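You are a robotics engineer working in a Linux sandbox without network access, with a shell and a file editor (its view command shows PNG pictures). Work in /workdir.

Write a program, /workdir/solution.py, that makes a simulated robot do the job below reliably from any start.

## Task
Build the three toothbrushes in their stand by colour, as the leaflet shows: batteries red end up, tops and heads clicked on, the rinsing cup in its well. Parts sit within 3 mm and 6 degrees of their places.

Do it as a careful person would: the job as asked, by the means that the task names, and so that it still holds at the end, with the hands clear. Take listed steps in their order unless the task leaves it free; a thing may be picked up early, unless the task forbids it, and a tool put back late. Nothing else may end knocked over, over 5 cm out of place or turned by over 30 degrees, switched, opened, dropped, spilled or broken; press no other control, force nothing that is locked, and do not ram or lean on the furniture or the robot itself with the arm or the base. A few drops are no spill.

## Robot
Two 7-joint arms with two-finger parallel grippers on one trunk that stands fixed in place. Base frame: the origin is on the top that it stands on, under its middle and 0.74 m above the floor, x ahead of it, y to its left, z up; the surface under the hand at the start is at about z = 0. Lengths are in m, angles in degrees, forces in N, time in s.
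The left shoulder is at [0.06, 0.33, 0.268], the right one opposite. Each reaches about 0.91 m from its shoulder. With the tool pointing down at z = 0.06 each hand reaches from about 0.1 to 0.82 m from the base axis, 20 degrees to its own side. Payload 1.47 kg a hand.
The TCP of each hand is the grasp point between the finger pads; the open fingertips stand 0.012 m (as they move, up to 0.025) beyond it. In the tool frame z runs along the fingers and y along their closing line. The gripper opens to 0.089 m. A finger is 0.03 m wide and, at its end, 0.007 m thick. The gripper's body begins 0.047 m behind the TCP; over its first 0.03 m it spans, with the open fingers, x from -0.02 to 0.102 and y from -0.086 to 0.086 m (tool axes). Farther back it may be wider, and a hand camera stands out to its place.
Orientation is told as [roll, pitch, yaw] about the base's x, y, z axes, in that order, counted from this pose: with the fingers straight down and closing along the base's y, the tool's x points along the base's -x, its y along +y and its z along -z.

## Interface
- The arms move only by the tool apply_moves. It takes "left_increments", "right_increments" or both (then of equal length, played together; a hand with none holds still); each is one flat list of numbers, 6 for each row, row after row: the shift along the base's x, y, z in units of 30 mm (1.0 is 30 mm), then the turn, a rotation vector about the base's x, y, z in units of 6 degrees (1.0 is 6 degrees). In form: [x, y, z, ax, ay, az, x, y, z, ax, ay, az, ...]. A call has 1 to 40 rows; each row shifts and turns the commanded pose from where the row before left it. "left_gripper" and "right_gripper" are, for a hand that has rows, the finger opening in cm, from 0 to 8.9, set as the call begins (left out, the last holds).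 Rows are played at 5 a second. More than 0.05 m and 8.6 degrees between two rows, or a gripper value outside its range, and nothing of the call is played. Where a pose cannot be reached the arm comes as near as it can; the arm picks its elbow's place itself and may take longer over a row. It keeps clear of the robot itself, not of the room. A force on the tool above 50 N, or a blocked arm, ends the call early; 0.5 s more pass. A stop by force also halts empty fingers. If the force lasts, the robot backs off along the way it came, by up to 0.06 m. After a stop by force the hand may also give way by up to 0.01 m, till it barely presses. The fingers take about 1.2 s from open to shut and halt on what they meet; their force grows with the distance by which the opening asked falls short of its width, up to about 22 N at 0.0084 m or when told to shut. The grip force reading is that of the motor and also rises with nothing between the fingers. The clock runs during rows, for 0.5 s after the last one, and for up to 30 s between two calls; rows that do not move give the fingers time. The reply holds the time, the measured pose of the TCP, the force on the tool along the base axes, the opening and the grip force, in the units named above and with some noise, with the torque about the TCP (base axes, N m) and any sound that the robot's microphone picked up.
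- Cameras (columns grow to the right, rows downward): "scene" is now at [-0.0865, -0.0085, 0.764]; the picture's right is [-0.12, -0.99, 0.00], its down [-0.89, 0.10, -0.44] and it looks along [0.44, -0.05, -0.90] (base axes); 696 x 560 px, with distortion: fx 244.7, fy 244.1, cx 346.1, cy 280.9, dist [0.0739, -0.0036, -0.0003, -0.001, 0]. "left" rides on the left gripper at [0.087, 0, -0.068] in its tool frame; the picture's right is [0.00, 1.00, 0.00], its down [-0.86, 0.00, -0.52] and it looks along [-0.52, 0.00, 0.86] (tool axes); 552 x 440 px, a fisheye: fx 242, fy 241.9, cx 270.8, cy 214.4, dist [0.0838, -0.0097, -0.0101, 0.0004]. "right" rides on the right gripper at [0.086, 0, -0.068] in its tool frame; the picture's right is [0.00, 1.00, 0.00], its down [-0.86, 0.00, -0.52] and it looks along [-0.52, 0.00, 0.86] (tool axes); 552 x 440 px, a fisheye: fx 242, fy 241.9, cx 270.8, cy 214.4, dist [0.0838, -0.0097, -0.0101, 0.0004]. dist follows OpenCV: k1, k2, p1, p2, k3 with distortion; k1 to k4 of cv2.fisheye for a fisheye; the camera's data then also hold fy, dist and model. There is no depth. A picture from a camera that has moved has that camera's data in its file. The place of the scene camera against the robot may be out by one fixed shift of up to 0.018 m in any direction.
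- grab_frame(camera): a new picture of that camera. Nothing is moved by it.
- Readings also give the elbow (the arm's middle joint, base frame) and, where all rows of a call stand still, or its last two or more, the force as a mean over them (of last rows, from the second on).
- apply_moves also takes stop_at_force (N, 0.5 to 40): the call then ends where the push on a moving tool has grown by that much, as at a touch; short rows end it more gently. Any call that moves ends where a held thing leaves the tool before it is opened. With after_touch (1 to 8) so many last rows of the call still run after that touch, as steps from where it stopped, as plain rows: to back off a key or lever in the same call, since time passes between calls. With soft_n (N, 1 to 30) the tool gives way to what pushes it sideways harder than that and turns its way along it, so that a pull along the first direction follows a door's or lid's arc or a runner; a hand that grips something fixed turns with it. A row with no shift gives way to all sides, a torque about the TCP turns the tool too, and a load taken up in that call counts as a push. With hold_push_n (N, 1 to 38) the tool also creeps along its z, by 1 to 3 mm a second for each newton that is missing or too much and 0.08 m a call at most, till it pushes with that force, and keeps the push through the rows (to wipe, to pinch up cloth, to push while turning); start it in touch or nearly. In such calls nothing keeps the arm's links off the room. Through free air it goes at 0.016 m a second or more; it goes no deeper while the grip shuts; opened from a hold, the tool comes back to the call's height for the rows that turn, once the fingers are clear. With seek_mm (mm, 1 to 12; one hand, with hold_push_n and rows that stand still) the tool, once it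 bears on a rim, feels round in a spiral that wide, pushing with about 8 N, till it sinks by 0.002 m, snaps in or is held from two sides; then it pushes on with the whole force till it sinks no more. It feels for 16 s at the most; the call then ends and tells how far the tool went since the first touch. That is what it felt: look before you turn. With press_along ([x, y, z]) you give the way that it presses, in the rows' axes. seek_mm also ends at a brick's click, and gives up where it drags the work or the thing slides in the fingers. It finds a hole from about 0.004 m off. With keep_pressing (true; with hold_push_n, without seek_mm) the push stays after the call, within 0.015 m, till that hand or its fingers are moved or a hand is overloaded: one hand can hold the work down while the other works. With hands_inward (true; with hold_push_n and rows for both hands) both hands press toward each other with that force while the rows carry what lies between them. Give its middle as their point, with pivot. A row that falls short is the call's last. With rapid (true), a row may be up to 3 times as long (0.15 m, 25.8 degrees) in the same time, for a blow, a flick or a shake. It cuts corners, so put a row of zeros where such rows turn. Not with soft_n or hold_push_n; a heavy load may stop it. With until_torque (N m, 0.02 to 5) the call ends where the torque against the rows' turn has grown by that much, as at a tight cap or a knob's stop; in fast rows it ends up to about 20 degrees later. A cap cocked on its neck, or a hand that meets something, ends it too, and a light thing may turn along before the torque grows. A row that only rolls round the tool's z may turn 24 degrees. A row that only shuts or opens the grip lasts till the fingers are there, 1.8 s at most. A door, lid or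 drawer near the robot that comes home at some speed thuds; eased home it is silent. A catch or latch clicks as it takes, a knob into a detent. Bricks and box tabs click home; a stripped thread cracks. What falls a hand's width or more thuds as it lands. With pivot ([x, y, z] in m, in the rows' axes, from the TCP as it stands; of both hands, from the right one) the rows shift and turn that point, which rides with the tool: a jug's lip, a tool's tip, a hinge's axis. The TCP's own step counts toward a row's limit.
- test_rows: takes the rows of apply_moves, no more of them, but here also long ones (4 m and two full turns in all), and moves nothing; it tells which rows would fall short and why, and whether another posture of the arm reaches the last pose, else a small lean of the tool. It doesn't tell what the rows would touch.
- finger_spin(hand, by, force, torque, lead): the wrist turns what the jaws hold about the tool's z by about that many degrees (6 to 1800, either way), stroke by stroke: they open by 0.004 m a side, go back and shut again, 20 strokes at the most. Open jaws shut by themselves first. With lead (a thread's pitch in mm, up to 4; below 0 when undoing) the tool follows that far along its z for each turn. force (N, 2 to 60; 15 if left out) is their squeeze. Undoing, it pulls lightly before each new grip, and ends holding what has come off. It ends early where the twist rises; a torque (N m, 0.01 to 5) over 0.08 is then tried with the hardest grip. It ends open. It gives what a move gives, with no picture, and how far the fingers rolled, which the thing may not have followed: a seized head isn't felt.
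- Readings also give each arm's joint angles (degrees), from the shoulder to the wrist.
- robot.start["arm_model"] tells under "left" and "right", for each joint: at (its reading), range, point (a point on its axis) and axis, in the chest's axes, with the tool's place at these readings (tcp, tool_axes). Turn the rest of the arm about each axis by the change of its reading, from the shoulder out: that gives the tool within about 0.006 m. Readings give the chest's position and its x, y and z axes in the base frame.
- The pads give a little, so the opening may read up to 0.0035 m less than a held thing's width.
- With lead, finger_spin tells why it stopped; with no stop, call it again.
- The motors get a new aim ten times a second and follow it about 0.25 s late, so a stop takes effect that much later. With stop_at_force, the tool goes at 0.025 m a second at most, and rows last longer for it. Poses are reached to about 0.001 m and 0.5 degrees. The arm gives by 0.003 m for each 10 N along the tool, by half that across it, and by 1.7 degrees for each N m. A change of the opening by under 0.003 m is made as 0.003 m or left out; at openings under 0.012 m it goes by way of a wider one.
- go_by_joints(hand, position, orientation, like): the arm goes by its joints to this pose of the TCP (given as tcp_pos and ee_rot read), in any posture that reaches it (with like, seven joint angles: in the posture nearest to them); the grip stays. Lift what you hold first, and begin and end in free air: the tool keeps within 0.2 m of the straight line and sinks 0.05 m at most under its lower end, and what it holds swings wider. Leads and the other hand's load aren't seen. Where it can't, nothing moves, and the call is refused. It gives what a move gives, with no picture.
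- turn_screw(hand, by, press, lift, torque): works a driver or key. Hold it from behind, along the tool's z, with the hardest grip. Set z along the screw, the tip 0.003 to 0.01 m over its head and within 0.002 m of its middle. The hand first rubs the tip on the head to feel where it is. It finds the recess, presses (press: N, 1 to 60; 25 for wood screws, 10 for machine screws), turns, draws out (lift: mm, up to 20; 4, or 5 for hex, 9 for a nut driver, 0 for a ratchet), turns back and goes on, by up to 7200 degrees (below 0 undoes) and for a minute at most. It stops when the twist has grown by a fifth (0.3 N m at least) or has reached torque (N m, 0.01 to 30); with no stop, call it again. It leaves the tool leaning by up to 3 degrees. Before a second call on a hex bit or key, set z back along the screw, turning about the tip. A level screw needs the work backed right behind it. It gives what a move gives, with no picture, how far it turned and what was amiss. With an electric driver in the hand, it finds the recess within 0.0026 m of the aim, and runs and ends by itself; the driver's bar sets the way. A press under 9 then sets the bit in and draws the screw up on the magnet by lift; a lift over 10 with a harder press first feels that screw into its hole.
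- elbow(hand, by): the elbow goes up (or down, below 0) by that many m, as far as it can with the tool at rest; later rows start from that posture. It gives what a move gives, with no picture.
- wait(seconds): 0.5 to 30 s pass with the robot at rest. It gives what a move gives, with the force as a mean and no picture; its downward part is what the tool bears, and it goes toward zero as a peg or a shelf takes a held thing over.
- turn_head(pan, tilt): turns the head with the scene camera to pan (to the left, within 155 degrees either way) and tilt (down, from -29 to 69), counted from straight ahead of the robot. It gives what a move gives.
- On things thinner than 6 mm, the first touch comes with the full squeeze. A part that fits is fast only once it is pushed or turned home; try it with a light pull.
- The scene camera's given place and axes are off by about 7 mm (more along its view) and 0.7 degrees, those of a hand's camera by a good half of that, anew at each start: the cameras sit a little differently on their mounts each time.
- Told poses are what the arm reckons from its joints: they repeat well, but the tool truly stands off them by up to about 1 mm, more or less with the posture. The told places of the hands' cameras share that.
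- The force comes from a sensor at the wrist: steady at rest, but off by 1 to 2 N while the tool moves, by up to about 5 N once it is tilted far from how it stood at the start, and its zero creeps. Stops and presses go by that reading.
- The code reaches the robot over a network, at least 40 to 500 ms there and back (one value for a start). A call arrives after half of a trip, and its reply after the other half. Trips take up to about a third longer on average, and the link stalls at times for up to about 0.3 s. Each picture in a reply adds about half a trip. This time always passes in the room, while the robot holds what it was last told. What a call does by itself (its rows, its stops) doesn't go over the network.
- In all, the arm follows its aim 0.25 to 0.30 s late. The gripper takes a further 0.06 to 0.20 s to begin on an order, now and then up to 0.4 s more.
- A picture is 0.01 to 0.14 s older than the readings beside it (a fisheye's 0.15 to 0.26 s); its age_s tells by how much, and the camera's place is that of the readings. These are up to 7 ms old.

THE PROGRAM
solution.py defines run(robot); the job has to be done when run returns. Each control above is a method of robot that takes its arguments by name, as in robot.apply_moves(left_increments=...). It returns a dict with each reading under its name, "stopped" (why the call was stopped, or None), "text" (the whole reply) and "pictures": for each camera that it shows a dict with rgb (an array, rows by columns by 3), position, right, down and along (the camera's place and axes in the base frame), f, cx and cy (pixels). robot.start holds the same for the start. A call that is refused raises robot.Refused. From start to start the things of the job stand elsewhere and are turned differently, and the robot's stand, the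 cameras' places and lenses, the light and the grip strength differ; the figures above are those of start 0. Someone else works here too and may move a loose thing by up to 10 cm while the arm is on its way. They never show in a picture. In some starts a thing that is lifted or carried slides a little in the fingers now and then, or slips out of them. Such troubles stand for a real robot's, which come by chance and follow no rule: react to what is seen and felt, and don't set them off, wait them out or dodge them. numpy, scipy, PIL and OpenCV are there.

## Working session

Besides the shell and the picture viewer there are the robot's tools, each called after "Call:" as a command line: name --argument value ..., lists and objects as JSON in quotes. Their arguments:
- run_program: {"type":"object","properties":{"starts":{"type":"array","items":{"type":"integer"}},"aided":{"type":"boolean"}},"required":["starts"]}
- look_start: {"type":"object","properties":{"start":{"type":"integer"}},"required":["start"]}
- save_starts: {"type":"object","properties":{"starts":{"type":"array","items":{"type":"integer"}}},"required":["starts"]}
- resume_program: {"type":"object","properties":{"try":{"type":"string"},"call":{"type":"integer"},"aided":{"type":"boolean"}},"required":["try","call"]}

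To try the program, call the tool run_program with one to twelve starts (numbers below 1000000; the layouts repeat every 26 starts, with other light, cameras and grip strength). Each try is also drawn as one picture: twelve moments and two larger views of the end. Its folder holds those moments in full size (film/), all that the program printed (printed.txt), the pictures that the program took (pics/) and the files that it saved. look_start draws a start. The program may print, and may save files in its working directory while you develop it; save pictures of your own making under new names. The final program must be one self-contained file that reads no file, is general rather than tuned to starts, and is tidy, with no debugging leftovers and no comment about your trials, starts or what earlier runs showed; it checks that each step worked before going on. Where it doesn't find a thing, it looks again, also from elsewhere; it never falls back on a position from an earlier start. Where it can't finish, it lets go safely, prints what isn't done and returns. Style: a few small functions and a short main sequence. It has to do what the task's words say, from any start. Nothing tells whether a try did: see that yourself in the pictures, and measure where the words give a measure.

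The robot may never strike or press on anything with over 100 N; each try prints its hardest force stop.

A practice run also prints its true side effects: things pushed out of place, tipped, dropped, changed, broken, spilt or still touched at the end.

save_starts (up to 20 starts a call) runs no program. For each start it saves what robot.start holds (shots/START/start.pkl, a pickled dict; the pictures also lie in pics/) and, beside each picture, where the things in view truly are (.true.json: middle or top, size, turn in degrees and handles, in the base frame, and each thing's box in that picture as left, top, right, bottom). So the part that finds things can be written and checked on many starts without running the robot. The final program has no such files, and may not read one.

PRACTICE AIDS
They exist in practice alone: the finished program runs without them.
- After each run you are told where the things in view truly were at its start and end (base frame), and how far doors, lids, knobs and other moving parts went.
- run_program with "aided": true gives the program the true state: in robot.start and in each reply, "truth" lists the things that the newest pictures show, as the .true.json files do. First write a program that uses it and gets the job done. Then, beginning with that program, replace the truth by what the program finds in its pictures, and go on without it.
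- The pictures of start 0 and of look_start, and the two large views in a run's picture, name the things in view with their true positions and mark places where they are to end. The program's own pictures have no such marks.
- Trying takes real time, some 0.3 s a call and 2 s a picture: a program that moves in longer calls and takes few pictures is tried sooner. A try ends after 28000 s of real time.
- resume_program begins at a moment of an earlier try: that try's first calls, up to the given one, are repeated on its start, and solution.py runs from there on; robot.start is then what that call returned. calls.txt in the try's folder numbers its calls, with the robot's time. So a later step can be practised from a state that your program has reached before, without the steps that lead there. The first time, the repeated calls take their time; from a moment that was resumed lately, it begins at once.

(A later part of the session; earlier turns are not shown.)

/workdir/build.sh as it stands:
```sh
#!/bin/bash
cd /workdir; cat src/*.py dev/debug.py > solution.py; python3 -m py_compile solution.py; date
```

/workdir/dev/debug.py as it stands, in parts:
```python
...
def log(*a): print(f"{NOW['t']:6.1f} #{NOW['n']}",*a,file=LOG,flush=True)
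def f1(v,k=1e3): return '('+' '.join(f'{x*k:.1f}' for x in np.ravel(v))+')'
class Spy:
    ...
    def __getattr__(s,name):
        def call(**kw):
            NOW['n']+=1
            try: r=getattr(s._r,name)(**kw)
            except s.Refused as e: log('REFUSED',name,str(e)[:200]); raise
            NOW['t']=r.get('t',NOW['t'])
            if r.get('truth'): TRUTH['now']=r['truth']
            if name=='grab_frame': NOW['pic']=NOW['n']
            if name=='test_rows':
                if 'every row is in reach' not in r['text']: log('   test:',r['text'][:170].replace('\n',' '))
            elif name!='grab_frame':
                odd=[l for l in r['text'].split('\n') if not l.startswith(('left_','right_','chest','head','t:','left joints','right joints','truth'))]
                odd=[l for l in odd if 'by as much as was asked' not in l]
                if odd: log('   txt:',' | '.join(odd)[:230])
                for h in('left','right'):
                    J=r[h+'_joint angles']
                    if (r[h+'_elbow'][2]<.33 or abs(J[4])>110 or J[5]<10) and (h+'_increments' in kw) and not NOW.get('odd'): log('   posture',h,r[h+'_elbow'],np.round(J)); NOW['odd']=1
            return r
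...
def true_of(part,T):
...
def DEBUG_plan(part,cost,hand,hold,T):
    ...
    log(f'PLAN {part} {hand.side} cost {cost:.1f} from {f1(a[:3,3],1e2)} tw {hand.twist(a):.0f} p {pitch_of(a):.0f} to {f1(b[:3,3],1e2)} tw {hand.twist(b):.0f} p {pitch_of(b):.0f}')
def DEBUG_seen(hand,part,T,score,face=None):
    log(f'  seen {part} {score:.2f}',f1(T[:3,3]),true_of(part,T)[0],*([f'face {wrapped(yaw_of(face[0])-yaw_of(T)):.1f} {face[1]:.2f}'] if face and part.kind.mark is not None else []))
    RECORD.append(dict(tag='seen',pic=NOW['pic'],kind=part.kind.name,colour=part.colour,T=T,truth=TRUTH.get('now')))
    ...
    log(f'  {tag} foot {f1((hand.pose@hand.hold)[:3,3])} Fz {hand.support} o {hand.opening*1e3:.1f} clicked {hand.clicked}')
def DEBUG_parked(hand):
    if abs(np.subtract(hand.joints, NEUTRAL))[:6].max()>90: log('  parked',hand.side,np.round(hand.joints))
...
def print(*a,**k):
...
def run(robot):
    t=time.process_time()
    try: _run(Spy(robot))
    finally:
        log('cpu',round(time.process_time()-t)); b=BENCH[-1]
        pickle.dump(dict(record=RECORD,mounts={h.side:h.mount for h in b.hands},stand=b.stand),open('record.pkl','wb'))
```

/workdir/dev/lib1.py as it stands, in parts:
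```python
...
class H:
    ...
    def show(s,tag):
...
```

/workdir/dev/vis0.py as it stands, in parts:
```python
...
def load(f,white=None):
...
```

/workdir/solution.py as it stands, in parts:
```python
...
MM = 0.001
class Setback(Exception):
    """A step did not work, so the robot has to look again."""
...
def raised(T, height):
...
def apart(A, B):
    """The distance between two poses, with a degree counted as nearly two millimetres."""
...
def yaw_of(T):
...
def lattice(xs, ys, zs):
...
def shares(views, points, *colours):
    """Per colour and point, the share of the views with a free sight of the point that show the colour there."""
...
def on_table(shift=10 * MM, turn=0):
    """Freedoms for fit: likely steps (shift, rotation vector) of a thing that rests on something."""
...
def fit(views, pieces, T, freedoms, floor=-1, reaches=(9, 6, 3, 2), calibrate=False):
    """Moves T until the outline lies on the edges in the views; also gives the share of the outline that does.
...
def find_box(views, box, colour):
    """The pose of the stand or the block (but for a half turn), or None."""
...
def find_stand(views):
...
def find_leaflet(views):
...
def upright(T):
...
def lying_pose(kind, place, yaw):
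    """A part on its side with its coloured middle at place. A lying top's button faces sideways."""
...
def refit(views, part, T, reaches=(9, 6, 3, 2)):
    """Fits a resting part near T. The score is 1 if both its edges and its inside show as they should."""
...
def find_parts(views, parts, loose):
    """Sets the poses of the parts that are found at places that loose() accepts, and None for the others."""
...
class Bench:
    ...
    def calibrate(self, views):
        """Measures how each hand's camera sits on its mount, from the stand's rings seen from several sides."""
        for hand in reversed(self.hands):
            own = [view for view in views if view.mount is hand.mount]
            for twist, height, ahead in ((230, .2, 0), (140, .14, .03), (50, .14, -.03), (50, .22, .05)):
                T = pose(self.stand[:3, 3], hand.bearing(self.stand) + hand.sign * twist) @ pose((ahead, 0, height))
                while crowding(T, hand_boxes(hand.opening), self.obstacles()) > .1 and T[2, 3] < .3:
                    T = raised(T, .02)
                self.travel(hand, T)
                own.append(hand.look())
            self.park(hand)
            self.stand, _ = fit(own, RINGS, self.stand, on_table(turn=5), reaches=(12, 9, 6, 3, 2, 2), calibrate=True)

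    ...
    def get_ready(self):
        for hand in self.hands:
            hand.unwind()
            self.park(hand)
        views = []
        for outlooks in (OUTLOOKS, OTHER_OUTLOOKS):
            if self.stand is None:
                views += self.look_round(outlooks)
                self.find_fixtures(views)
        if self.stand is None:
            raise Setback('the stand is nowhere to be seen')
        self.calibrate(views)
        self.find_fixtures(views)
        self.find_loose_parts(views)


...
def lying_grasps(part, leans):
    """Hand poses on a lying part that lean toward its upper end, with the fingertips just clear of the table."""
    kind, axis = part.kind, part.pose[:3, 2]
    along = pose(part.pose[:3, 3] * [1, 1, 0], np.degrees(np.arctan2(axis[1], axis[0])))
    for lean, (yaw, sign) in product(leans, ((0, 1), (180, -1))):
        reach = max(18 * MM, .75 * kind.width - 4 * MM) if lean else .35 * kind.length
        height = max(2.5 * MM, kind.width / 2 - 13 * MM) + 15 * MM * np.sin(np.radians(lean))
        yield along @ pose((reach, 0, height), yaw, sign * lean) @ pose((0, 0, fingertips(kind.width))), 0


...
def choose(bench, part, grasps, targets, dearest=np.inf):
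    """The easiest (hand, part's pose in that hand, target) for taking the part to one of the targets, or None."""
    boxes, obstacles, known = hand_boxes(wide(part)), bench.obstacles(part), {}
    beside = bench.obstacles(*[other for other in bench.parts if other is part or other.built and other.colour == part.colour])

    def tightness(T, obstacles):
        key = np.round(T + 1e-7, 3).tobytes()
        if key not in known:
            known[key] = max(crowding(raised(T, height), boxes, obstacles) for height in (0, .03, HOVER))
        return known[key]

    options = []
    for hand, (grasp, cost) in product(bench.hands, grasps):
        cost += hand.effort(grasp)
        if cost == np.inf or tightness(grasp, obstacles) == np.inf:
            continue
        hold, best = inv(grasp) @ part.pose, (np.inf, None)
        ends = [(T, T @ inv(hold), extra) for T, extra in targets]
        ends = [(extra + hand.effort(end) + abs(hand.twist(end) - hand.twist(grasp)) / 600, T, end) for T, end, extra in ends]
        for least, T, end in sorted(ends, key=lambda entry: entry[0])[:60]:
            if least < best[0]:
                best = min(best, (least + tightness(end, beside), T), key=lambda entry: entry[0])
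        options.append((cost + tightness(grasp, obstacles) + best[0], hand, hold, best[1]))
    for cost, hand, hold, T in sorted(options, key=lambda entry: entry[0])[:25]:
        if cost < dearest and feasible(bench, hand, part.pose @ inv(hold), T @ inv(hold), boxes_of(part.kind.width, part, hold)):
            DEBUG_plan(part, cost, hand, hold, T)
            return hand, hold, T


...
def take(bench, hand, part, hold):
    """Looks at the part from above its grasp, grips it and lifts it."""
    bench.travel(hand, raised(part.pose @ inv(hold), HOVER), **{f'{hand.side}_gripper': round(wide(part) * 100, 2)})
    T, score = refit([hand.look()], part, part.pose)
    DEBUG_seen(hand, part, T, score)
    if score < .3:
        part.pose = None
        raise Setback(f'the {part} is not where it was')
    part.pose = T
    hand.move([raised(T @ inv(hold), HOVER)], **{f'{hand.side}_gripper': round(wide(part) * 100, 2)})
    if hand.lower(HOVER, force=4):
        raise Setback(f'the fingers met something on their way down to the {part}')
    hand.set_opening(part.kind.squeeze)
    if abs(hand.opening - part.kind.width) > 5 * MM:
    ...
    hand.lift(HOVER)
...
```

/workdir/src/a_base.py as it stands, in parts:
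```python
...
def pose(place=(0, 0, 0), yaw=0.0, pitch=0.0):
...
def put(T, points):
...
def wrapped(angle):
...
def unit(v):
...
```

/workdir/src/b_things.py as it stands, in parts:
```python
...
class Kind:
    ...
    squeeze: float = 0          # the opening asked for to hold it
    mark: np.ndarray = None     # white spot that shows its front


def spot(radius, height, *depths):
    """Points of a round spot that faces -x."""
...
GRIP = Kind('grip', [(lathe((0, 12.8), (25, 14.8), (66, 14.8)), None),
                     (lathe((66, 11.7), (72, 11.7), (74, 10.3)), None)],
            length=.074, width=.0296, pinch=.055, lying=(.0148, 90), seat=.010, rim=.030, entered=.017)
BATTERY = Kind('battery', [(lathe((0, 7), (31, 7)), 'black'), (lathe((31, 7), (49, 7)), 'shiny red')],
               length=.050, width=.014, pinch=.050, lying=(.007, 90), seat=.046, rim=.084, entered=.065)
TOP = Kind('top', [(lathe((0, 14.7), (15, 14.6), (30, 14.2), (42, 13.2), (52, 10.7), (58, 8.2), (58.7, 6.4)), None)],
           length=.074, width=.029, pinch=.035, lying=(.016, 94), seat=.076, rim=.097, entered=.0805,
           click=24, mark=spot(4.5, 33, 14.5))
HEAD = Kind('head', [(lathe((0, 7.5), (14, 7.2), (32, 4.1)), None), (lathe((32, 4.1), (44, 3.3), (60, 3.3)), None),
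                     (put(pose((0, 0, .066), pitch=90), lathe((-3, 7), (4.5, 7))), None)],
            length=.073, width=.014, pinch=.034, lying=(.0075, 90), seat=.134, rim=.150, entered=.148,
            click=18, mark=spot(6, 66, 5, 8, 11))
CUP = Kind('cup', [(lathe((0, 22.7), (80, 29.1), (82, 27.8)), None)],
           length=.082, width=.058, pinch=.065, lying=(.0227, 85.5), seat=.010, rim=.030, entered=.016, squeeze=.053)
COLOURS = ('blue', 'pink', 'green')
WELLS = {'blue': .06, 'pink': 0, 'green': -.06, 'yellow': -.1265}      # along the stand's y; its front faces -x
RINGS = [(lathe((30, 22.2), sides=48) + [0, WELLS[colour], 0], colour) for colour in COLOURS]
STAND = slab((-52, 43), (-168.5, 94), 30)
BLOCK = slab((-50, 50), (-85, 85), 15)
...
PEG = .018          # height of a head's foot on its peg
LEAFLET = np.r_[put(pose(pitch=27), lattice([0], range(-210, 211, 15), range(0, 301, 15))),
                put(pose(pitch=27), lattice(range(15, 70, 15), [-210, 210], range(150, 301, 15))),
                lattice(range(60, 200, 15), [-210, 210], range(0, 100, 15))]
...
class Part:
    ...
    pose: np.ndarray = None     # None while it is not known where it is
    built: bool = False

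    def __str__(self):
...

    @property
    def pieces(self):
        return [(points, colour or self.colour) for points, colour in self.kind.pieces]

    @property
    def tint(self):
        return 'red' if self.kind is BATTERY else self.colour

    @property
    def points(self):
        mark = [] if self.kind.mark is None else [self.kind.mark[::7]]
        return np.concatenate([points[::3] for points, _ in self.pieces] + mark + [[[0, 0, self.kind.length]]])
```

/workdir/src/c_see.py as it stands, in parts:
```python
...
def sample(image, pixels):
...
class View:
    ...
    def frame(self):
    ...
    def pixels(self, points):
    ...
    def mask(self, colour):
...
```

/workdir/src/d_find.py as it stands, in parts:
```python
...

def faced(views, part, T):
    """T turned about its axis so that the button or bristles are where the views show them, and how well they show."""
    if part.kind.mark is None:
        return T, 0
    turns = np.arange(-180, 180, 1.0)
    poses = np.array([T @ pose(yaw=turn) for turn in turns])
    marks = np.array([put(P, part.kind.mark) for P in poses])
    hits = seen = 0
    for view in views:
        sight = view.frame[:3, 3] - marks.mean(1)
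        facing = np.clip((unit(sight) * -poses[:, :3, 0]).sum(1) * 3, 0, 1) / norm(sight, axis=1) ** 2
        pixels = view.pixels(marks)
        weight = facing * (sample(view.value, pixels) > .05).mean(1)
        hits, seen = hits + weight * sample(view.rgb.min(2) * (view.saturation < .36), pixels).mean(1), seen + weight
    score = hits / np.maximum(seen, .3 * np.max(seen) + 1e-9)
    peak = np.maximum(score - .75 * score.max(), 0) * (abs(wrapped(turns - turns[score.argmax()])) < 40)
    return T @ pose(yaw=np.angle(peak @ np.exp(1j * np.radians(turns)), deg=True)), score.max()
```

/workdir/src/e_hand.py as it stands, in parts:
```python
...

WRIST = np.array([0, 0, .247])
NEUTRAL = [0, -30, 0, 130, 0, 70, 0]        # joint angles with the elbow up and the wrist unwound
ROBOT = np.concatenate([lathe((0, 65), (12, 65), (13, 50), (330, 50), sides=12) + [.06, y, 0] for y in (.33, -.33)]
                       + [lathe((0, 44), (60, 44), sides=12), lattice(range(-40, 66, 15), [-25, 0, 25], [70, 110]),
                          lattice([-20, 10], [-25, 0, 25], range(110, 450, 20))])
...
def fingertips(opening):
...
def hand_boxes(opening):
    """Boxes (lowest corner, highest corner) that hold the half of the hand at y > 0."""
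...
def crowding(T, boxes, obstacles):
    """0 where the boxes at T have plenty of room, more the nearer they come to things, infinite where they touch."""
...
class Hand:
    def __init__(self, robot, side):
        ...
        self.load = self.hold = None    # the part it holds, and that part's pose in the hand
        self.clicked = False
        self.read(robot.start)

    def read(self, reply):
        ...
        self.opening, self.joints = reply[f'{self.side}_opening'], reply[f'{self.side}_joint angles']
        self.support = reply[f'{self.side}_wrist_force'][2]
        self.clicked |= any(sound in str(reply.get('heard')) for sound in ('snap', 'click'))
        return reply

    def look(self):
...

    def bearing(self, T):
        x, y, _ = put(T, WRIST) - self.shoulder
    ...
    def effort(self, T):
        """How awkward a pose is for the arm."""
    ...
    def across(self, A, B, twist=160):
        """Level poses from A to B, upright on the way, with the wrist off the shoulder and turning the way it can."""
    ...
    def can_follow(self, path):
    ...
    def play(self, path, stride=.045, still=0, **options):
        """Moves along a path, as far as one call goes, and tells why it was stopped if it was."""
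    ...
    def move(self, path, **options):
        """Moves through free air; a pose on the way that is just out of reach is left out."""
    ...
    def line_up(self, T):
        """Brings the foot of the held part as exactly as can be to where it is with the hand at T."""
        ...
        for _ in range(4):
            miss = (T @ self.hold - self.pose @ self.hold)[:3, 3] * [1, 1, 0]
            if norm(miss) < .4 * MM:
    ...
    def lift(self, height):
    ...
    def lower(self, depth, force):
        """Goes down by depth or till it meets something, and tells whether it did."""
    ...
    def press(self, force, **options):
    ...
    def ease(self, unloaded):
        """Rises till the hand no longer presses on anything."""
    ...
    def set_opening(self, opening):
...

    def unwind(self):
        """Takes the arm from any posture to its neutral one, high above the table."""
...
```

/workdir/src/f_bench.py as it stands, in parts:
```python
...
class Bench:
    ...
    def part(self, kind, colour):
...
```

View /workdir/v.png

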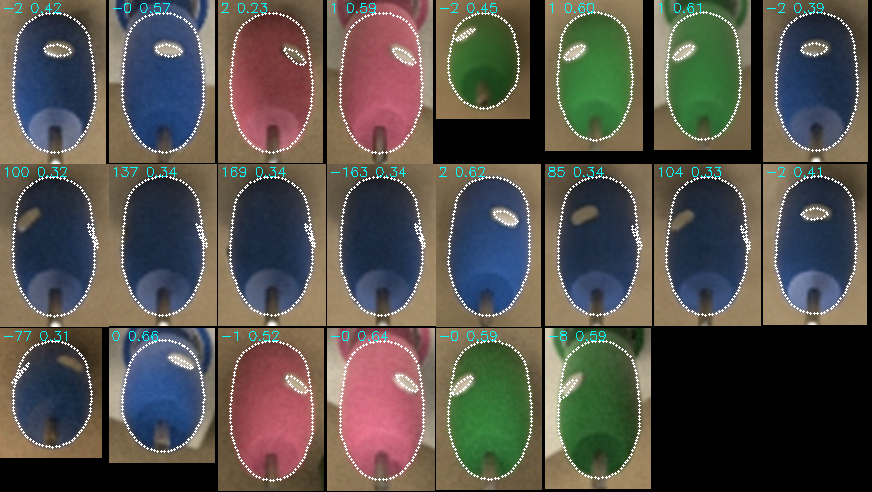

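```bash
cd /workdir && python3 - <<'E'
p='src/d_find.py'; s=open(p).read()
i=s.index('def faced(')
s=s[:i]+'''def faced(views, part, T):
    """T turned about its axis so that the button or bristles are where the views show them, and how well they show."""
    if part.kind.mark is None:
        return T, 0
    turns = np.arange(-180, 180, 1.0)
    poses = np.array([T @ pose(yaw=turn) for turn in turns])
    marks = np.array([put(P, part.kind.mark) for P in poses])
    beside = 1.15 * np.ptp(part.kind.mark[:, 2]) * T[:3, 2]
    hits = seen = 0
    for view in views:
        sight = view.frame[:3, 3] - marks.mean(1)
        facing = np.clip((unit(sight) * -poses[:, :3, 0]).sum(1) * 3, 0, 1) / norm(sight, axis=1) ** 2
        weight = facing * (sample(view.value, view.pixels(marks)) > .05).mean(1)
        pale = 1 - view.mask(part.colour) if part.kind is TOP else view.rgb.min(2) * (view.saturation < .36)
        on, above, below = (sample(pale, view.pixels(marks + shift)).mean(1) for shift in (0, beside, -beside))
        hits, seen = hits + weight * (on - (above + below) / 2), seen + weight
    score = hits / np.maximum(seen, .3 * np.max(seen) + 1e-9)
    peak = np.maximum(score - .6 * score.max(), 0) * (abs(wrapped(turns - turns[score.argmax()])) < 60)
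    return T @ pose(yaw=np.angle(peak @ np.exp(1j * np.radians(turns)), deg=True)), score.max()
'''
open(p,'w').write(s)
E
python3 dev/t13.py 014_start1 014_start2 014_start3 014_start7 | grep yaw;  python3 dev/t3.py | sed 's/bgri.*btop/btop/'
```

```text
hoveryaw [  -0.2   -1.1    1.5    0.8   -0.3    2.7   16.1 -177.4   97.7    0.1    1.1    3.9    0.2    2.7   -2.1    0.9]
postyaw [-0.8  0.4  0.5 -1.4 -1.3  0.2]
shoveryaw [0.89 0.81 0.55 0.94 0.94 0.78 0.19 0.   0.   0.95 0.9  0.8  0.93 0.27 0.92 0.92]
spostyaw [0.94 0.9  0.96 0.56 0.95 0.94]
1 4.7 btop 2.1,-1.9 y-0 | ptop 1.3,-1.4 y0 | gtop 2.3,-2.0 y-0 | bhea 2.7,-0.8 y-7 | phea 1.8,-0.6 y-14 | ghea 2.3,-1.3 y-4 | ycup 1.4,-0.1
2 4.4 btop -0.0,1.8 y-0 | ptop 11.3,14.9 y161 | gtop -0.1,1.8 y1 | bhea 0.6,2.0 y-28 | phea 0.1,2.6 y-22 | ghea 0.6,1.6 y-21 | ycup 0.6,2.0
4 4.9 btop -0.1,-1.6 y0 | ptop -0.2,-1.2 y-13 | gtop 0.4,-1.8 y65 | bhea 1.0,-0.9 y4 | phea 1.3,-0.7 y-3 | ghea 1.5,-2.2 y4 | ycup 1.6,-0.5
6 4.6 btop 0.2,2.8 y-0 | ptop 0.8,2.2 y0 | gtop 1.3,2.2 y-0 | bhea 2.0,1.2 y2 | phea 0.7,1.9 y-3 | ghea 2.1,0.8 y-0 | ycup 0.9,2.0
7 5.6 btop -0.6,-0.9 y-0 | ptop -0.8,-1.0 y12 | gtop 0.0,-0.8 y9 | bhea 1.0,1.5 y9 | phea 1.2,0.2 y0 | ghea 0.6,0.7 y6 | ycup 0.5,0.8
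9 4.8 btop 1.2,-1.6 y1 | ptop 0.8,-1.0 y1 | gtop 1.0,-0.7 y-1 | bhea 2.5,-0.6 y-2 | phea 2.7,-0.3 y-6 | ghea 2.8,-0.4 y-1 | ycup 1.6,0.8
13 4.6 btop -1.1,-0.1 y-0 | ptop 0.2,-0.7 y0 | gtop -0.3,-0.5 y-0 | bhea 1.2,-1.5 y-5 | phea 1.3,-0.7 y-10 | ghea 1.9,-1.9 y-2 | ycup 1.7,0.4
21 4.5 btop 0.9,-0.3 y1 | ptop 1.3,-0.5 y0 | gtop 2.4,-0.5 y-0 | bhea 2.6,-0.4 y-9 | phea 1.9,0.5 y-13 | ghea 3.1,-0.2 y-5 | ycup 2.3,1.5
```

```bash
cd /workdir && cp -r src src_old1 && python3 - <<'E'
def sub(p,a,b):
    s=open(p).read(); assert s.count(a)==1,(p,a,s.count(a)); open(p,'w').write(s.replace(a,b))
sub('src/b_things.py',"    built: bool = False\n","    clicked: bool = False\n    built: bool = False\n")
p='src/e_hand.py'
sub(p,"        self.clicked = False\n","")
sub(p,"""        self.support = reply[f'{self.side}_wrist_force'][2]
        self.clicked |= any(sound in str(reply.get('heard')) for sound in ('snap', 'click'))
""","""        self.elbow, self.support = reply[f'{self.side}_elbow'], reply[f'{self.side}_wrist_force'][2]
        if self.load and any(sound in str(reply.get('heard')) for sound in ('snap', 'click')):
            self.load.clicked = True
""")
sub(p,"""    def bearing(self, T):""","""    @property
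    def held(self):
        return self.pose @ self.hold

    def check_load(self):
        \"\"\"Measures in a picture how the held part has slid in the fingers, and gives that picture.\"\"\"
        view, closing, freedoms = self.look(), self.pose[:3, 1], np.zeros((3, 6))
        freedoms[:, :3] = MM * np.array([[0, 0, 5], 2 * closing, .5 * np.cross(closing, [0, 0, 1])])
        T, match = fit([view], self.load.pieces, self.held, freedoms, self.load.kind.rim, (12, 8, 5, 3, 2))
        DEBUG_held(self, 'over', view, T, match)
        if match < .25:
            raise Setback(f'the {self.load} does not sit in the fingers as it should')
        self.hold = inv(self.pose) @ T
        return view

    def bearing(self, T):""")
sub(p,"miss = (T @ self.hold - self.pose @ self.hold)[:3, 3] * [1, 1, 0]","miss = (T @ self.hold - self.held)[:3, 3] * [1, 1, 0]")
sub(p,"""    def unwind(self):""","""    def keep_elbow_up(self):
        sideways = pose(yaw=self.bearing(self.pose))[:3, 1] @ (self.elbow - self.shoulder)
        if abs(sideways) > .12:
            self.read(self.robot.elbow(hand=self.side, by=.2))

    def unwind(self):""")
sub(p,"WRIST = np.array([0, 0, .247])\n","WRIST = np.array([0, 0, .247])\nOPEN = .088\n")
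E
cat > src/f_bench.py <<'E'


# ---------------------------------------------------------------- the bench: what is where, and ways across it

HOVER = .07
CRUISE = .18        # at this height the hand and its load pass over any loose part
OUTLOOKS = [(.34, .36, 30), (.36, .06, 0), (.36, .14, 130), (.32, .42, 190)]        # x, y, yaw of the left hand
OTHER_OUTLOOKS = [(.44, .44, 90), (.42, .20, 50), (.26, .10, 70), (.30, .22, 220)]


def covers(T, points, place):
    return T is not None and np.all((points.min(0) < put(inv(T), place))[:2] & (put(inv(T), place) < points.max(0))[:2])


def boxes_of(opening, part=None, hold=None):
    if part is None:
        return hand_boxes(opening)
    points = put(hold, part.points)
    return np.r_[hand_boxes(opening), [[points.min(0) * [1, 0, 1], points.max(0)]]]


def cheapest(options, count):
    return [option for option in sorted(options, key=lambda option: option[0])[:count] if option[0] < np.inf]


class Bench:
    def __init__(self, robot):
        self.hands = [Hand(robot, 'left'), Hand(robot, 'right')]
        self.parts = [Part(kind, colour) for kind in (GRIP, BATTERY, TOP, HEAD) for colour in COLOURS]
        self.parts.append(Part(CUP, 'yellow'))
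        self.stand = self.block = self.leaflet = None

    def seat(self, part):
        return self.stand @ pose((0, WELLS[part.colour], part.kind.seat))

    def obstacles(self, *but):
        things = [(self.stand, STAND), (self.block, BLOCK * [1, 1, 2]), (self.leaflet, LEAFLET)]
        things += [(self.seat(part) if part.built else part.pose, part.points) for part in self.parts
                   if part not in but and all(part is not hand.load for hand in self.hands)]
        return np.concatenate([ROBOT] + [put(T, points) for T, points in things if T is not None])

    def way(self, hand, A, B, boxes):
        """Three legs: up from A, across at the lowest height with room to spare, and down to B."""
        obstacles, lowest, options = self.obstacles(), max(A[2, 3], B[2, 3], CRUISE), []
        twist = hand.joints[6] + 180 if A is hand.pose else 160
        for height in np.arange(lowest, max(.40, lowest + .01), .02):
            level = hand.across(raised(A, height - A[2, 3]), raised(B, height - B[2, 3]), twist)
            worst = max(min(crowding(T, boxes, obstacles), 99) for T in level)
            options.append((worst + 3 * height, [level[:1], level, [B]]))
            if worst < .05:
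                break
        return cheapest(options, 1)[0][1]

    def outline_of_way(self, hand, A, B, boxes):
        """Few enough poses of a way to have them tested in one call."""
        _, level, down = self.way(hand, A, B, boxes)
        return [level[i] for i in np.unique(np.linspace(0, len(level) - 1, 17).round().astype(int))] + down

    def travel(self, hand, T, **options):
        for leg in self.way(hand, hand.pose, T, boxes_of(hand.opening, hand.load, hand.hold)):
            if apart(hand.pose, leg[-1]) > 4 * MM:
                hand.move(leg, **options)
        hand.keep_elbow_up()

    def park(self, hand):
        """Takes the empty hand out of the other one's way, open and with its arm in the neutral posture."""
        try:
            if apart(hand.pose, hand.rest) > 4 * MM:
                self.travel(hand, hand.rest)
            DEBUG_parked(hand)
            tangled = abs(np.subtract(hand.joints, NEUTRAL))[:6].max() > 110
        except Setback:
            tangled = True
        if tangled:
            hand.unwind()
            self.travel(hand, hand.rest)
        if hand.opening < OPEN - 4 * MM:
            hand.set_opening(OPEN)

    def look_round(self, outlooks):
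        views = []
        for hand in self.hands:
            for x, y, yaw in outlooks:
                self.travel(hand, pose((x, y * hand.sign, .30), yaw * hand.sign))
                views.append(hand.look())
            self.park(hand)
        return views

    def look_at(self, T):
        """A close view of a place from its -x side, or from as near to that side as a hand gets."""
        obstacles, boxes, options = self.obstacles(), hand_boxes(OPEN), []
        for turn, back, height in product((0, -20, 20, -45, 45), (.05, 0, -.04), (.12, .16, .20, .24)):
            outlook = pose(T[:3, 3], yaw_of(T) + turn) @ pose((-back, 0, height))
            cost = crowding(outlook, boxes, obstacles) + abs(turn) / 20 + 25 * (height - back)
            options += [(cost + hand.effort(outlook), hand, outlook) for hand in self.hands]
        for _, hand, outlook in cheapest(options, 15):
            if hand.can_follow(self.outline_of_way(hand, hand.pose, outlook, boxes)):
                self.travel(hand, outlook)
                view = hand.look()
                self.park(hand)
                return view
        raise Setback('no hand gets a close look')

    def calibrate(self, views):
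        """Measures how each hand's camera sits on its mount, from the stand's rings seen from several sides."""
        for hand in reversed(self.hands):
            own = [view for view in views if view.mount is hand.mount]
            for twist, height, ahead in ((230, .2, 0), (140, .14, .03), (50, .14, -.03), (50, .22, .05)):
                T = pose(self.stand[:3, 3], hand.bearing(self.stand) + hand.sign * twist) @ pose((ahead, 0, height))
                while crowding(T, hand_boxes(hand.opening), self.obstacles()) > .1 and T[2, 3] < .3:
                    T = raised(T, .02)
                if hand.can_follow(self.outline_of_way(hand, hand.pose, T, hand_boxes(hand.opening))):
                    self.travel(hand, T)
                    own.append(hand.look())
            self.park(hand)
            self.stand, _ = fit(own, RINGS, self.stand, on_table(turn=5), reaches=(12, 9, 6, 3, 2, 2), calibrate=True)

    def find_fixtures(self, views):
        found = find_stand(views), find_box(views, BLOCK, 'wood'), find_leaflet(views)
        self.stand, self.block, self.leaflet = (old if new is None else new for new, old
                                                in zip(found, (self.stand, self.block, self.leaflet)))

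    def find_loose_parts(self, views):
        def loose(place):
            return not (covers(self.stand, STAND, place) or covers(self.leaflet, LEAFLET, place))

        find_parts(views, [part for part in self.parts if not part.built], loose)
        for part in filter(self.on_peg, self.parts):
            part.pose = part.pose @ pose(yaw=(yaw_of(self.block) - yaw_of(part.pose) + 90) % 180 - 90)

    def on_peg(self, part):
        return part.pose is not None and part.pose[2, 3] == PEG and covers(self.block, BLOCK, part.pose[:3, 3])

    def get_ready(self):
        """Finds the stand, measures the cameras by it and then finds everything."""
        for hand in self.hands:
            hand.unwind()
            self.park(hand)
        views = []
        for outlooks in (OUTLOOKS, OTHER_OUTLOOKS):
            if self.stand is None:
                views += self.look_round(outlooks)
                self.find_fixtures(views)
        if self.stand is None:
            raise Setback('the stand is nowhere to be seen')
        self.find_loose_parts(views)
        self.calibrate(views)
        self.find_fixtures(views)
        self.find_loose_parts(views)

    def search(self, part):
        """Looks for a part all over the table and on its seat; from other places too if it is not found."""
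        views, part.built = [], False
        for outlooks in (OUTLOOKS, OTHER_OUTLOOKS):
            views += self.look_round(outlooks)
            self.find_fixtures(views)
            self.find_loose_parts(views)
            if self.shows_seated(self.look_at(self.seat(part)), part):
                part.pose, part.built = self.seat(part), part.clicked or not part.kind.click
            if part.pose is not None:
                return
        raise Setback(f'the {part} is nowhere to be seen')

    def measure_stand(self, view):
        """Takes the stand's place anew from a close view of its rings and of what is built so far."""
        pieces = RINGS + [(put(inv(self.stand) @ self.seat(part), points), colour) for part in self.parts
                          if part.built and part.kind is not BATTERY for points, colour in part.pieces]
        T, match = fit([view], pieces, self.stand, on_table(3 * MM, turn=1), .029, (7, 5, 3, 2))
        DEBUG_stand(self, T, match)
        if match > .4:
            self.stand = T
        return match > .4

    def shows_seated(self, view, part):
        self.measure_stand(view)
        seat = self.seat(part)
        T, match = fit([view], part.pieces, seat, np.diag([MM, MM, MM, 0, 0, 0]), part.kind.rim, (4, 3, 2))
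        last = part.pieces[-1][0]
        tinted = shares([view], put(T, last + last.mean(0)) / 2 + T[:3, 3] * 0, part.tint).mean()
        DEBUG_seen('seated', part, T, match, tinted)
        return match > .35 and tinted > .1 and apart(T, seat) < 4 * MM

    def inspect(self, part):
        """Makes sure from both sides how a lying part lies."""
        middle = put(part.pose, np.array([0, 0, part.kind.length / 2])) * [1, 1, 0]
        side = np.degrees(np.arctan2(part.pose[1, 2], part.pose[0, 2])) + 90
        views = [self.look_at(pose(middle, yaw)) for yaw in (side, side + 180)]
        find_parts(views, [part], lambda place: norm(place - middle) < .06)
        if part.pose is None:
            raise Setback(f'the {part} is not where it was')
        DEBUG_seen('inspected', part, part.pose, 0)

    def face(self, part):
        """Finds exactly which way a standing part faces, going round it till its front is in view."""
        for _ in range(6):
            view = self.look_at(part.pose)
            T = relocate(view, part)
            front, shown = faced([view], part, T)
            DEBUG_seen('faced', part, front, shown)
            part.pose = front if shown > part.kind.contrast else T @ pose(yaw=90)
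            if abs(wrapped(yaw_of(part.pose) - yaw_of(T))) < 30:
                return
        raise Setback(f'the front of the {part} is not to be seen')


def relocate(view, part):
    """The pose of a resting part as a close view shows it."""
    T, score = refit([view], part, part.pose)
    DEBUG_seen('relocated', part, T, score)
    if score < .3:
        raise Setback(f'the {part} is not where it was')
    return T


# ---------------------------------------------------------------- choosing a hand and a grasp

def wide(part):
    return 1.15 * part.kind.width + 10 * MM


def upright_grasps(part):
    """Hand poses on a standing part, each with a cost: the pads are best kept off a top's button."""
    for yaw, pitch in product(range(-180, 180, 180 if part.kind is HEAD else 15), (0, -20, 20, -35, 35)):
        if part.kind is not HEAD or pitch == 0:
            cost = 6 * (part.kind is TOP and 30 < abs(yaw) < 150)
            yield part.pose @ pose((0, 0, part.kind.pinch), yaw, pitch) @ pose((0, 0, 10 * MM)), cost


def lying_grasps(part, leans):
    """Hand poses on a lying part that lean toward its upper end, with the fingertips just clear of the table."""
    kind, axis = part.kind, part.pose[:3, 2]
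    along = pose(part.pose[:3, 3] * [1, 1, 0], np.degrees(np.arctan2(axis[1], axis[0])))
    for lean, (yaw, sign) in product(leans, ((0, 1), (180, -1))):
        reach = max(18 * MM, .75 * kind.width - 4 * MM) if lean else .35 * kind.length
        height = max(2.5 * MM, kind.width / 2 - 13 * MM) + 15 * MM * np.sin(np.radians(lean))
        yield along @ pose((reach, 0, height), yaw, sign * lean) @ pose((0, 0, fingertips(kind.width))), 0


def standing_places(bench, part):
    """Upright poses on the table with nothing near them, each with a cost for how far off it is."""
    obstacles = bench.obstacles(part)[::2, :2]
    return [(pose(place, yaw), 2 * norm(place - part.pose[:3, 3]) + 10 * max(abs(place[1]) - .48, 0))
            for place in lattice(range(200, 641, 40), range(-560, 561, 40), [0])
            if norm(obstacles - place[:2], axis=1).min() > .075 for yaw in range(0, 360, 30)]


def lying_places(bench, part):
    """Lying poses on the table, each with a cost for how hard it is to stand the part up from there."""
    obstacles, boxes, options = bench.obstacles(part), hand_boxes(wide(part)), []
    for place, cost in standing_places(bench, part):
        T = lying_pose(part.kind, place[:3, 3], yaw_of(place))
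        _, (grasp, _) = lying_grasps(Part(part.kind, part.colour, T), [40])
        options.append((cost + min(hand.effort(grasp) for hand in bench.hands), T, grasp))
    return [(T, cost + crowding(grasp, boxes, obstacles)) for cost, T, grasp in cheapest(options, 200)]


def choose(bench, part, grasps, targets, dearest=np.inf, hands=None):
    """The easiest (hand, part's pose in that hand, target) for taking the part to one of the targets, or None."""
    boxes, known, options = hand_boxes(wide(part)), {}, []
    obstacles = bench.obstacles(part, *[other for other in bench.parts if other.built and other.colour == part.colour])

    def tightness(T):
        key = np.round(T + 1e-7, 3).tobytes()
        if key not in known:
            known[key] = max(crowding(raised(T, height), boxes, obstacles) for height in (0, .03, HOVER))
        return known[key]

    for (grasp, cost), hand in product(grasps, hands or bench.hands):
        cost += hand.effort(grasp)
        if cost < np.inf and tightness(grasp) < np.inf:
            hold, best = inv(grasp) @ part.pose, (np.inf, None)
            ends = [(T, T @ inv(hold), extra) for T, extra in targets]
            ends = [(extra + hand.effort(end) + abs(hand.twist(end) - hand.twist(grasp)) / 600, T, end) for T, end, extra in ends]
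            for least, T, end in cheapest(ends, 60):
                if least < best[0] and least + tightness(end) < best[0]:
                    best = least + tightness(end), T
            options.append((cost + tightness(grasp) + best[0], hand, hold, best[1]))
    for cost, hand, hold, T in cheapest(options, 25):
        if cost < dearest and feasible(bench, hand, part, hold, T):
            DEBUG_plan(part, cost, hand, hold, T)
            return hand, hold, T


def feasible(bench, hand, part, hold, target):
    """Asks the robot whether the arm can go to the part and carry it on to the target."""
    grasp, end = part.pose @ inv(hold), target @ inv(hold)
    there = bench.outline_of_way(hand, hand.pose, raised(grasp, HOVER), hand_boxes(hand.opening))
    on = bench.outline_of_way(hand, raised(grasp, HOVER), raised(end, HOVER), boxes_of(part.kind.width, part, hold))
    return hand.can_follow(there + [grasp] + on + [end])
E
cat > src/g_work.py <<'E'


# ---------------------------------------------------------------- the work

def grasp(bench, hand, part, hold):
    """Looks at the part from above its grasp, goes down and grips it."""
    opening = {f'{hand.side}_gripper': round(wide(part) * 100, 2)}
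    bench.travel(hand, raised(part.pose @ inv(hold), HOVER), **opening)
    part.pose = relocate(hand.look(), part)
    hand.move([raised(part.pose @ inv(hold), HOVER)], **opening)
    if hand.lower(HOVER, force=4):
        raise Setback(f'the fingers met something on their way down to the {part}')
    hand.set_opening(part.kind.squeeze)
    if abs(hand.opening - part.kind.width) > 5 * MM:
        hand.set_opening(wide(part))
        raise Setback(f'the fingers did not close on the {part}')
    hand.load, hand.hold = part, inv(hand.pose) @ part.pose
    hand.hold[1, 3] = 0


def pick_up(bench, hand, part, hold):
    grasp(bench, hand, part, hold)
    part.clicked = False
    hand.lift(HOVER)


def let_go(hand):
    part, hand.load = hand.load, None
    hand.set_opening(wide(part))
    hand.lift(HOVER)


def set_down(bench, hand, target):
    bench.travel(hand, raised(target @ inv(hand.hold), .03))
    hand.lower(.04, force=3)
    DEBUG_foot(hand, 'set')
    hand.load.pose = target
    let_go(hand)
    bench.park(hand)


def stand_up(bench, part):
    """Stands a lying part on the table. If no hand can lean over it, it is only laid somewhere better."""
    plan = (choose(bench, part, lying_grasps(part, range(35, 56, 5)), standing_places(bench, part), dearest=9)
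            or choose(bench, part, lying_grasps(part, [0]), lying_places(bench, part)))
    if plan is None:
        raise Setback(f'no hand can get at the {part}')
    hand, hold, target = plan
    pick_up(bench, hand, part, hold)
    set_down(bench, hand, target)


def insert(bench, hand, turn):
    """Puts the held part on its seat, turned by so much against the stand, and clicks it home if it is that kind."""
    part, kind = hand.load, hand.load.kind

    def over_rim(height):
        return raised(bench.seat(part) @ pose(yaw=turn) @ inv(hand.hold), kind.rim - kind.seat + height)

    bench.travel(hand, over_rim(.04))
    if not bench.measure_stand(hand.check_load()):
        raise Setback('the stand is not where it was')
    hand.move([over_rim(.04)])
    hand.line_up(over_rim(.01))
    unloaded = hand.support
    touched = hand.lower(kind.rim - kind.seat + .018, force=4)
    DEBUG_foot(hand, 'lowered')
    if hand.held[2, 3] > kind.entered:
        hand.press(6, seek_mm=5)
        DEBUG_foot(hand, 'sought')
    if hand.held[2, 3] > kind.entered:
        hand.check_load()
    if not touched or hand.held[2, 3] > kind.entered + 2 * MM:
        raise Setback(f'the {part} does not go in')
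    for factor in (1, 1.25, 1.5):
        if kind.click and not part.clicked:
            hand.press(factor * kind.click)
            DEBUG_foot(hand, 'pressed')
    hand.ease(unloaded)
    if kind.click and not part.clicked:
        raise Setback(f'the {part} does not click')
    part.pose = bench.seat(part)
    let_go(hand)


def build_in(bench, part):
    turns = range(0, 360, 15) if part.kind.mark is None else [0]
    plan = choose(bench, part, upright_grasps(part), [(bench.seat(part) @ pose(yaw=turn), 0) for turn in turns])
    if plan is None:
        raise Setback(f'no hand can take the {part} to its place')
    hand, hold, target = plan
    pick_up(bench, hand, part, hold)
    insert(bench, hand, yaw_of(inv(bench.stand) @ target))
    if not bench.shows_seated(hand.look(), part):
        raise Setback(f'the {part} is not seen in its place')
    part.built = True
    bench.park(hand)


def turn_to_front(bench, top):
    """Checks that a built top's button faces the stand's front, and turns it there if it does not."""
    for _ in range(3):
        bench.face(top)
        target = pose(top.pose[:3, 3], yaw_of(bench.stand))
        if abs(yaw_of(inv(target) @ top.pose)) < 3:
            return
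        plan = choose(bench, top, upright_grasps(top), [(target, 0)])
        if plan:
            hand, hold, _ = plan
            grasp(bench, hand, top, hold)
            top.pose = pose(hand.held[:3, 3], yaw_of(bench.stand))
            hand.play([top.pose @ inv(hand.hold)], still=2)
            let_go(hand)
            bench.park(hand)
    raise Setback(f'the {top} does not face the front')


def clear_hands(bench):
    """Lifts the hands out of whatever they were doing, sets down what they hold and parks them."""
    for hand in sorted(bench.hands, key=lambda hand: -apart(hand.pose, hand.rest)):
        if hand.load and hand.load.built:
            let_go(hand)
        hand.play([raised(hand.pose, HOVER * (hand.pose[2, 3] < .25))], stride=.02)
        if hand.load:
            part, part.pose = hand.load, hand.held
            plan = (choose(bench, part, [(hand.pose, 0)], standing_places(bench, part), hands=[hand])
                    or choose(bench, part, [(hand.pose, 0)], lying_places(bench, part), hands=[hand]))
            if plan:
                set_down(bench, hand, plan[2])
            else:
                hand.lower(min(hand.pose[2, 3], .15), force=3)
                let_go(hand)
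        bench.park(hand)


def place(bench, part):
    """All that it takes to bring a part from where it was found to its place."""
    if not part.built:
        if not upright(part.pose):
            bench.inspect(part)
        for _ in range(2):
            if not upright(part.pose):
                stand_up(bench, part)
        if not upright(part.pose):
            raise Setback(f'the {part} cannot be stood up')
        if part.kind.mark is not None and not bench.on_peg(part):
            bench.face(part)
        build_in(bench, part)
    if part.kind is TOP:
        turn_to_front(bench, part)


def finish(robot, bench, part):
    """Places a part, looking for it anew after each setback, and tells whether it is done."""
    for attempt in range(7):
        try:
            if attempt or part.pose is None:
                clear_hands(bench)
                bench.search(part)
            place(bench, part)
            return True
        except (Setback, robot.Refused) as setback:
            print(f'{setback}; looking again')
    return False


def run(robot):
    bench = Bench(robot)
    bench.get_ready()
    for part in bench.parts:
        if not finish(robot, bench, part):
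            clear_hands(bench)
            break
    print('not done:', [str(part) for part in bench.parts if not part.built])
E
python3 - <<'E'
def sub(p,a,b):
    s=open(p).read(); assert s.count(a)==1,(p,a,s.count(a)); open(p,'w').write(s.replace(a,b))
p='/workdir/src/b_things.py'
sub(p,"    mark: np.ndarray = None     # white spot that shows its front\n","    mark: np.ndarray = None     # white spot that shows its front\n    contrast: float = 0         # how well that spot shows at least when it is in view\n")
sub(p,"mark=spot(4.5, 33, 14.5))","mark=spot(4.5, 33, 14.5), contrast=.45)")
sub(p,"mark=spot(6, 66, 5, 8, 11))","mark=spot(6, 66, 5, 8, 11), contrast=.15)")
p='/workdir/src/f_bench.py'
sub(p,"put(T, last + last.mean(0)) / 2 + T[:3, 3] * 0","put(T, (last + last.mean(0)) / 2)")
p='/workdir/dev/debug.py'
s=open(p).read(); i=s.index('def DEBUG_seen'); j=s.index('def DEBUG_parked')
s=s[:i]+'''def DEBUG_seen(tag,part,T,score,*more):
    log(f'  {tag} {part} {score:.2f}',*[f'{m:.2f}' for m in more],f1(T[:3,3]),true_of(part,T)[0])
    RECORD.append(dict(tag=tag,pic=NOW['pic'],kind=part.kind.name,colour=part.colour,T=T,score=score,truth=TRUTH.get('now')))
def DEBUG_held(hand,tag,view,T,match):
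    s,e=true_of(hand.load,T)
    log(f'  held {match:.2f} o {hand.opening*1e3:.1f} slid {f1((T-hand.held)[:3,3])}',s)
    RECORD.append(dict(tag=tag,pic=NOW['pic'],kind=hand.load.kind.name,colour=hand.load.colour,T=hand.held,hand=hand.pose,hold=hand.hold.copy(),score=match,truth=TRUTH.get('now')))
def DEBUG_stand(bench,T,score):
    log(f'  stand {score:.2f}',f1((T-bench.stand)[:2,3]),f'{wrapped(yaw_of(T)-yaw_of(bench.stand)):.1f}')
    RECORD.append(dict(tag='stand',pic=NOW['pic'],T=T,T0=bench.stand,score=score,truth=TRUTH.get('now')))
def DEBUG_foot(hand,tag):
    log(f'  {tag} foot {f1(hand.held[:3,3])} Fz {hand.support} o {hand.opening*1e3:.1f}')
'''+s[j:]
s=s.replace("            if name=='grab_frame': NOW['pic']=NOW['n']\n","            if name=='grab_frame': NOW['pic']=NOW['n']\n            if name in('elbow','go_by_joints'): log('   call',name,kw['hand'])\n")
s=s.replace("        log('cpu',round(time.process_time()-t)); b=BENCH[-1]\n","        log('cpu',round(time.process_time()-t)); b=BENCH[-1]\n")
open(p,'w').write(s)
E
./build.sh; python3 -m pyflakes solution.py 2>&1 | head
```

```text
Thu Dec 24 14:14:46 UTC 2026
python3.13: No module named pyflakes
```

```bash
cd /workdir && python3 - <<'E'
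def sub(p,a,b):
    s=open(p).read(); assert s.count(a)==1,(p,a,s.count(a)); open(p,'w').write(s.replace(a,b))
p='src/f_bench.py'
sub(p,"""    boxes, known, options = hand_boxes(wide(part)), {}, []
    obstacles = bench.obstacles(part, *[other for other in bench.parts if other.built and other.colour == part.colour])

    def tightness(T):
""","""    boxes, known, options = hand_boxes(wide(part)), {}, []
    at_start = bench.obstacles(part)
    at_end = bench.obstacles(part, *[other for other in bench.parts if other.built and other.colour == part.colour])

    def tightness(T, obstacles):
""")
sub(p,"if cost < np.inf and tightness(grasp) < np.inf:","if cost < np.inf and tightness(grasp, at_start) < np.inf:")
sub(p,"""                if least < best[0] and least + tightness(end) < best[0]:
                    best = least + tightness(end), T
            options.append((cost + tightness(grasp) + best[0], hand, hold, best[1]))""","""                if least < best[0] and least + tightness(end, at_end) < best[0]:
                    best = least + tightness(end, at_end), T
            options.append((cost + tightness(grasp, at_start) + best[0], hand, hold, best[1]))""")
E
./build.sh
```

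```text
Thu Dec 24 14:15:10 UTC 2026
```

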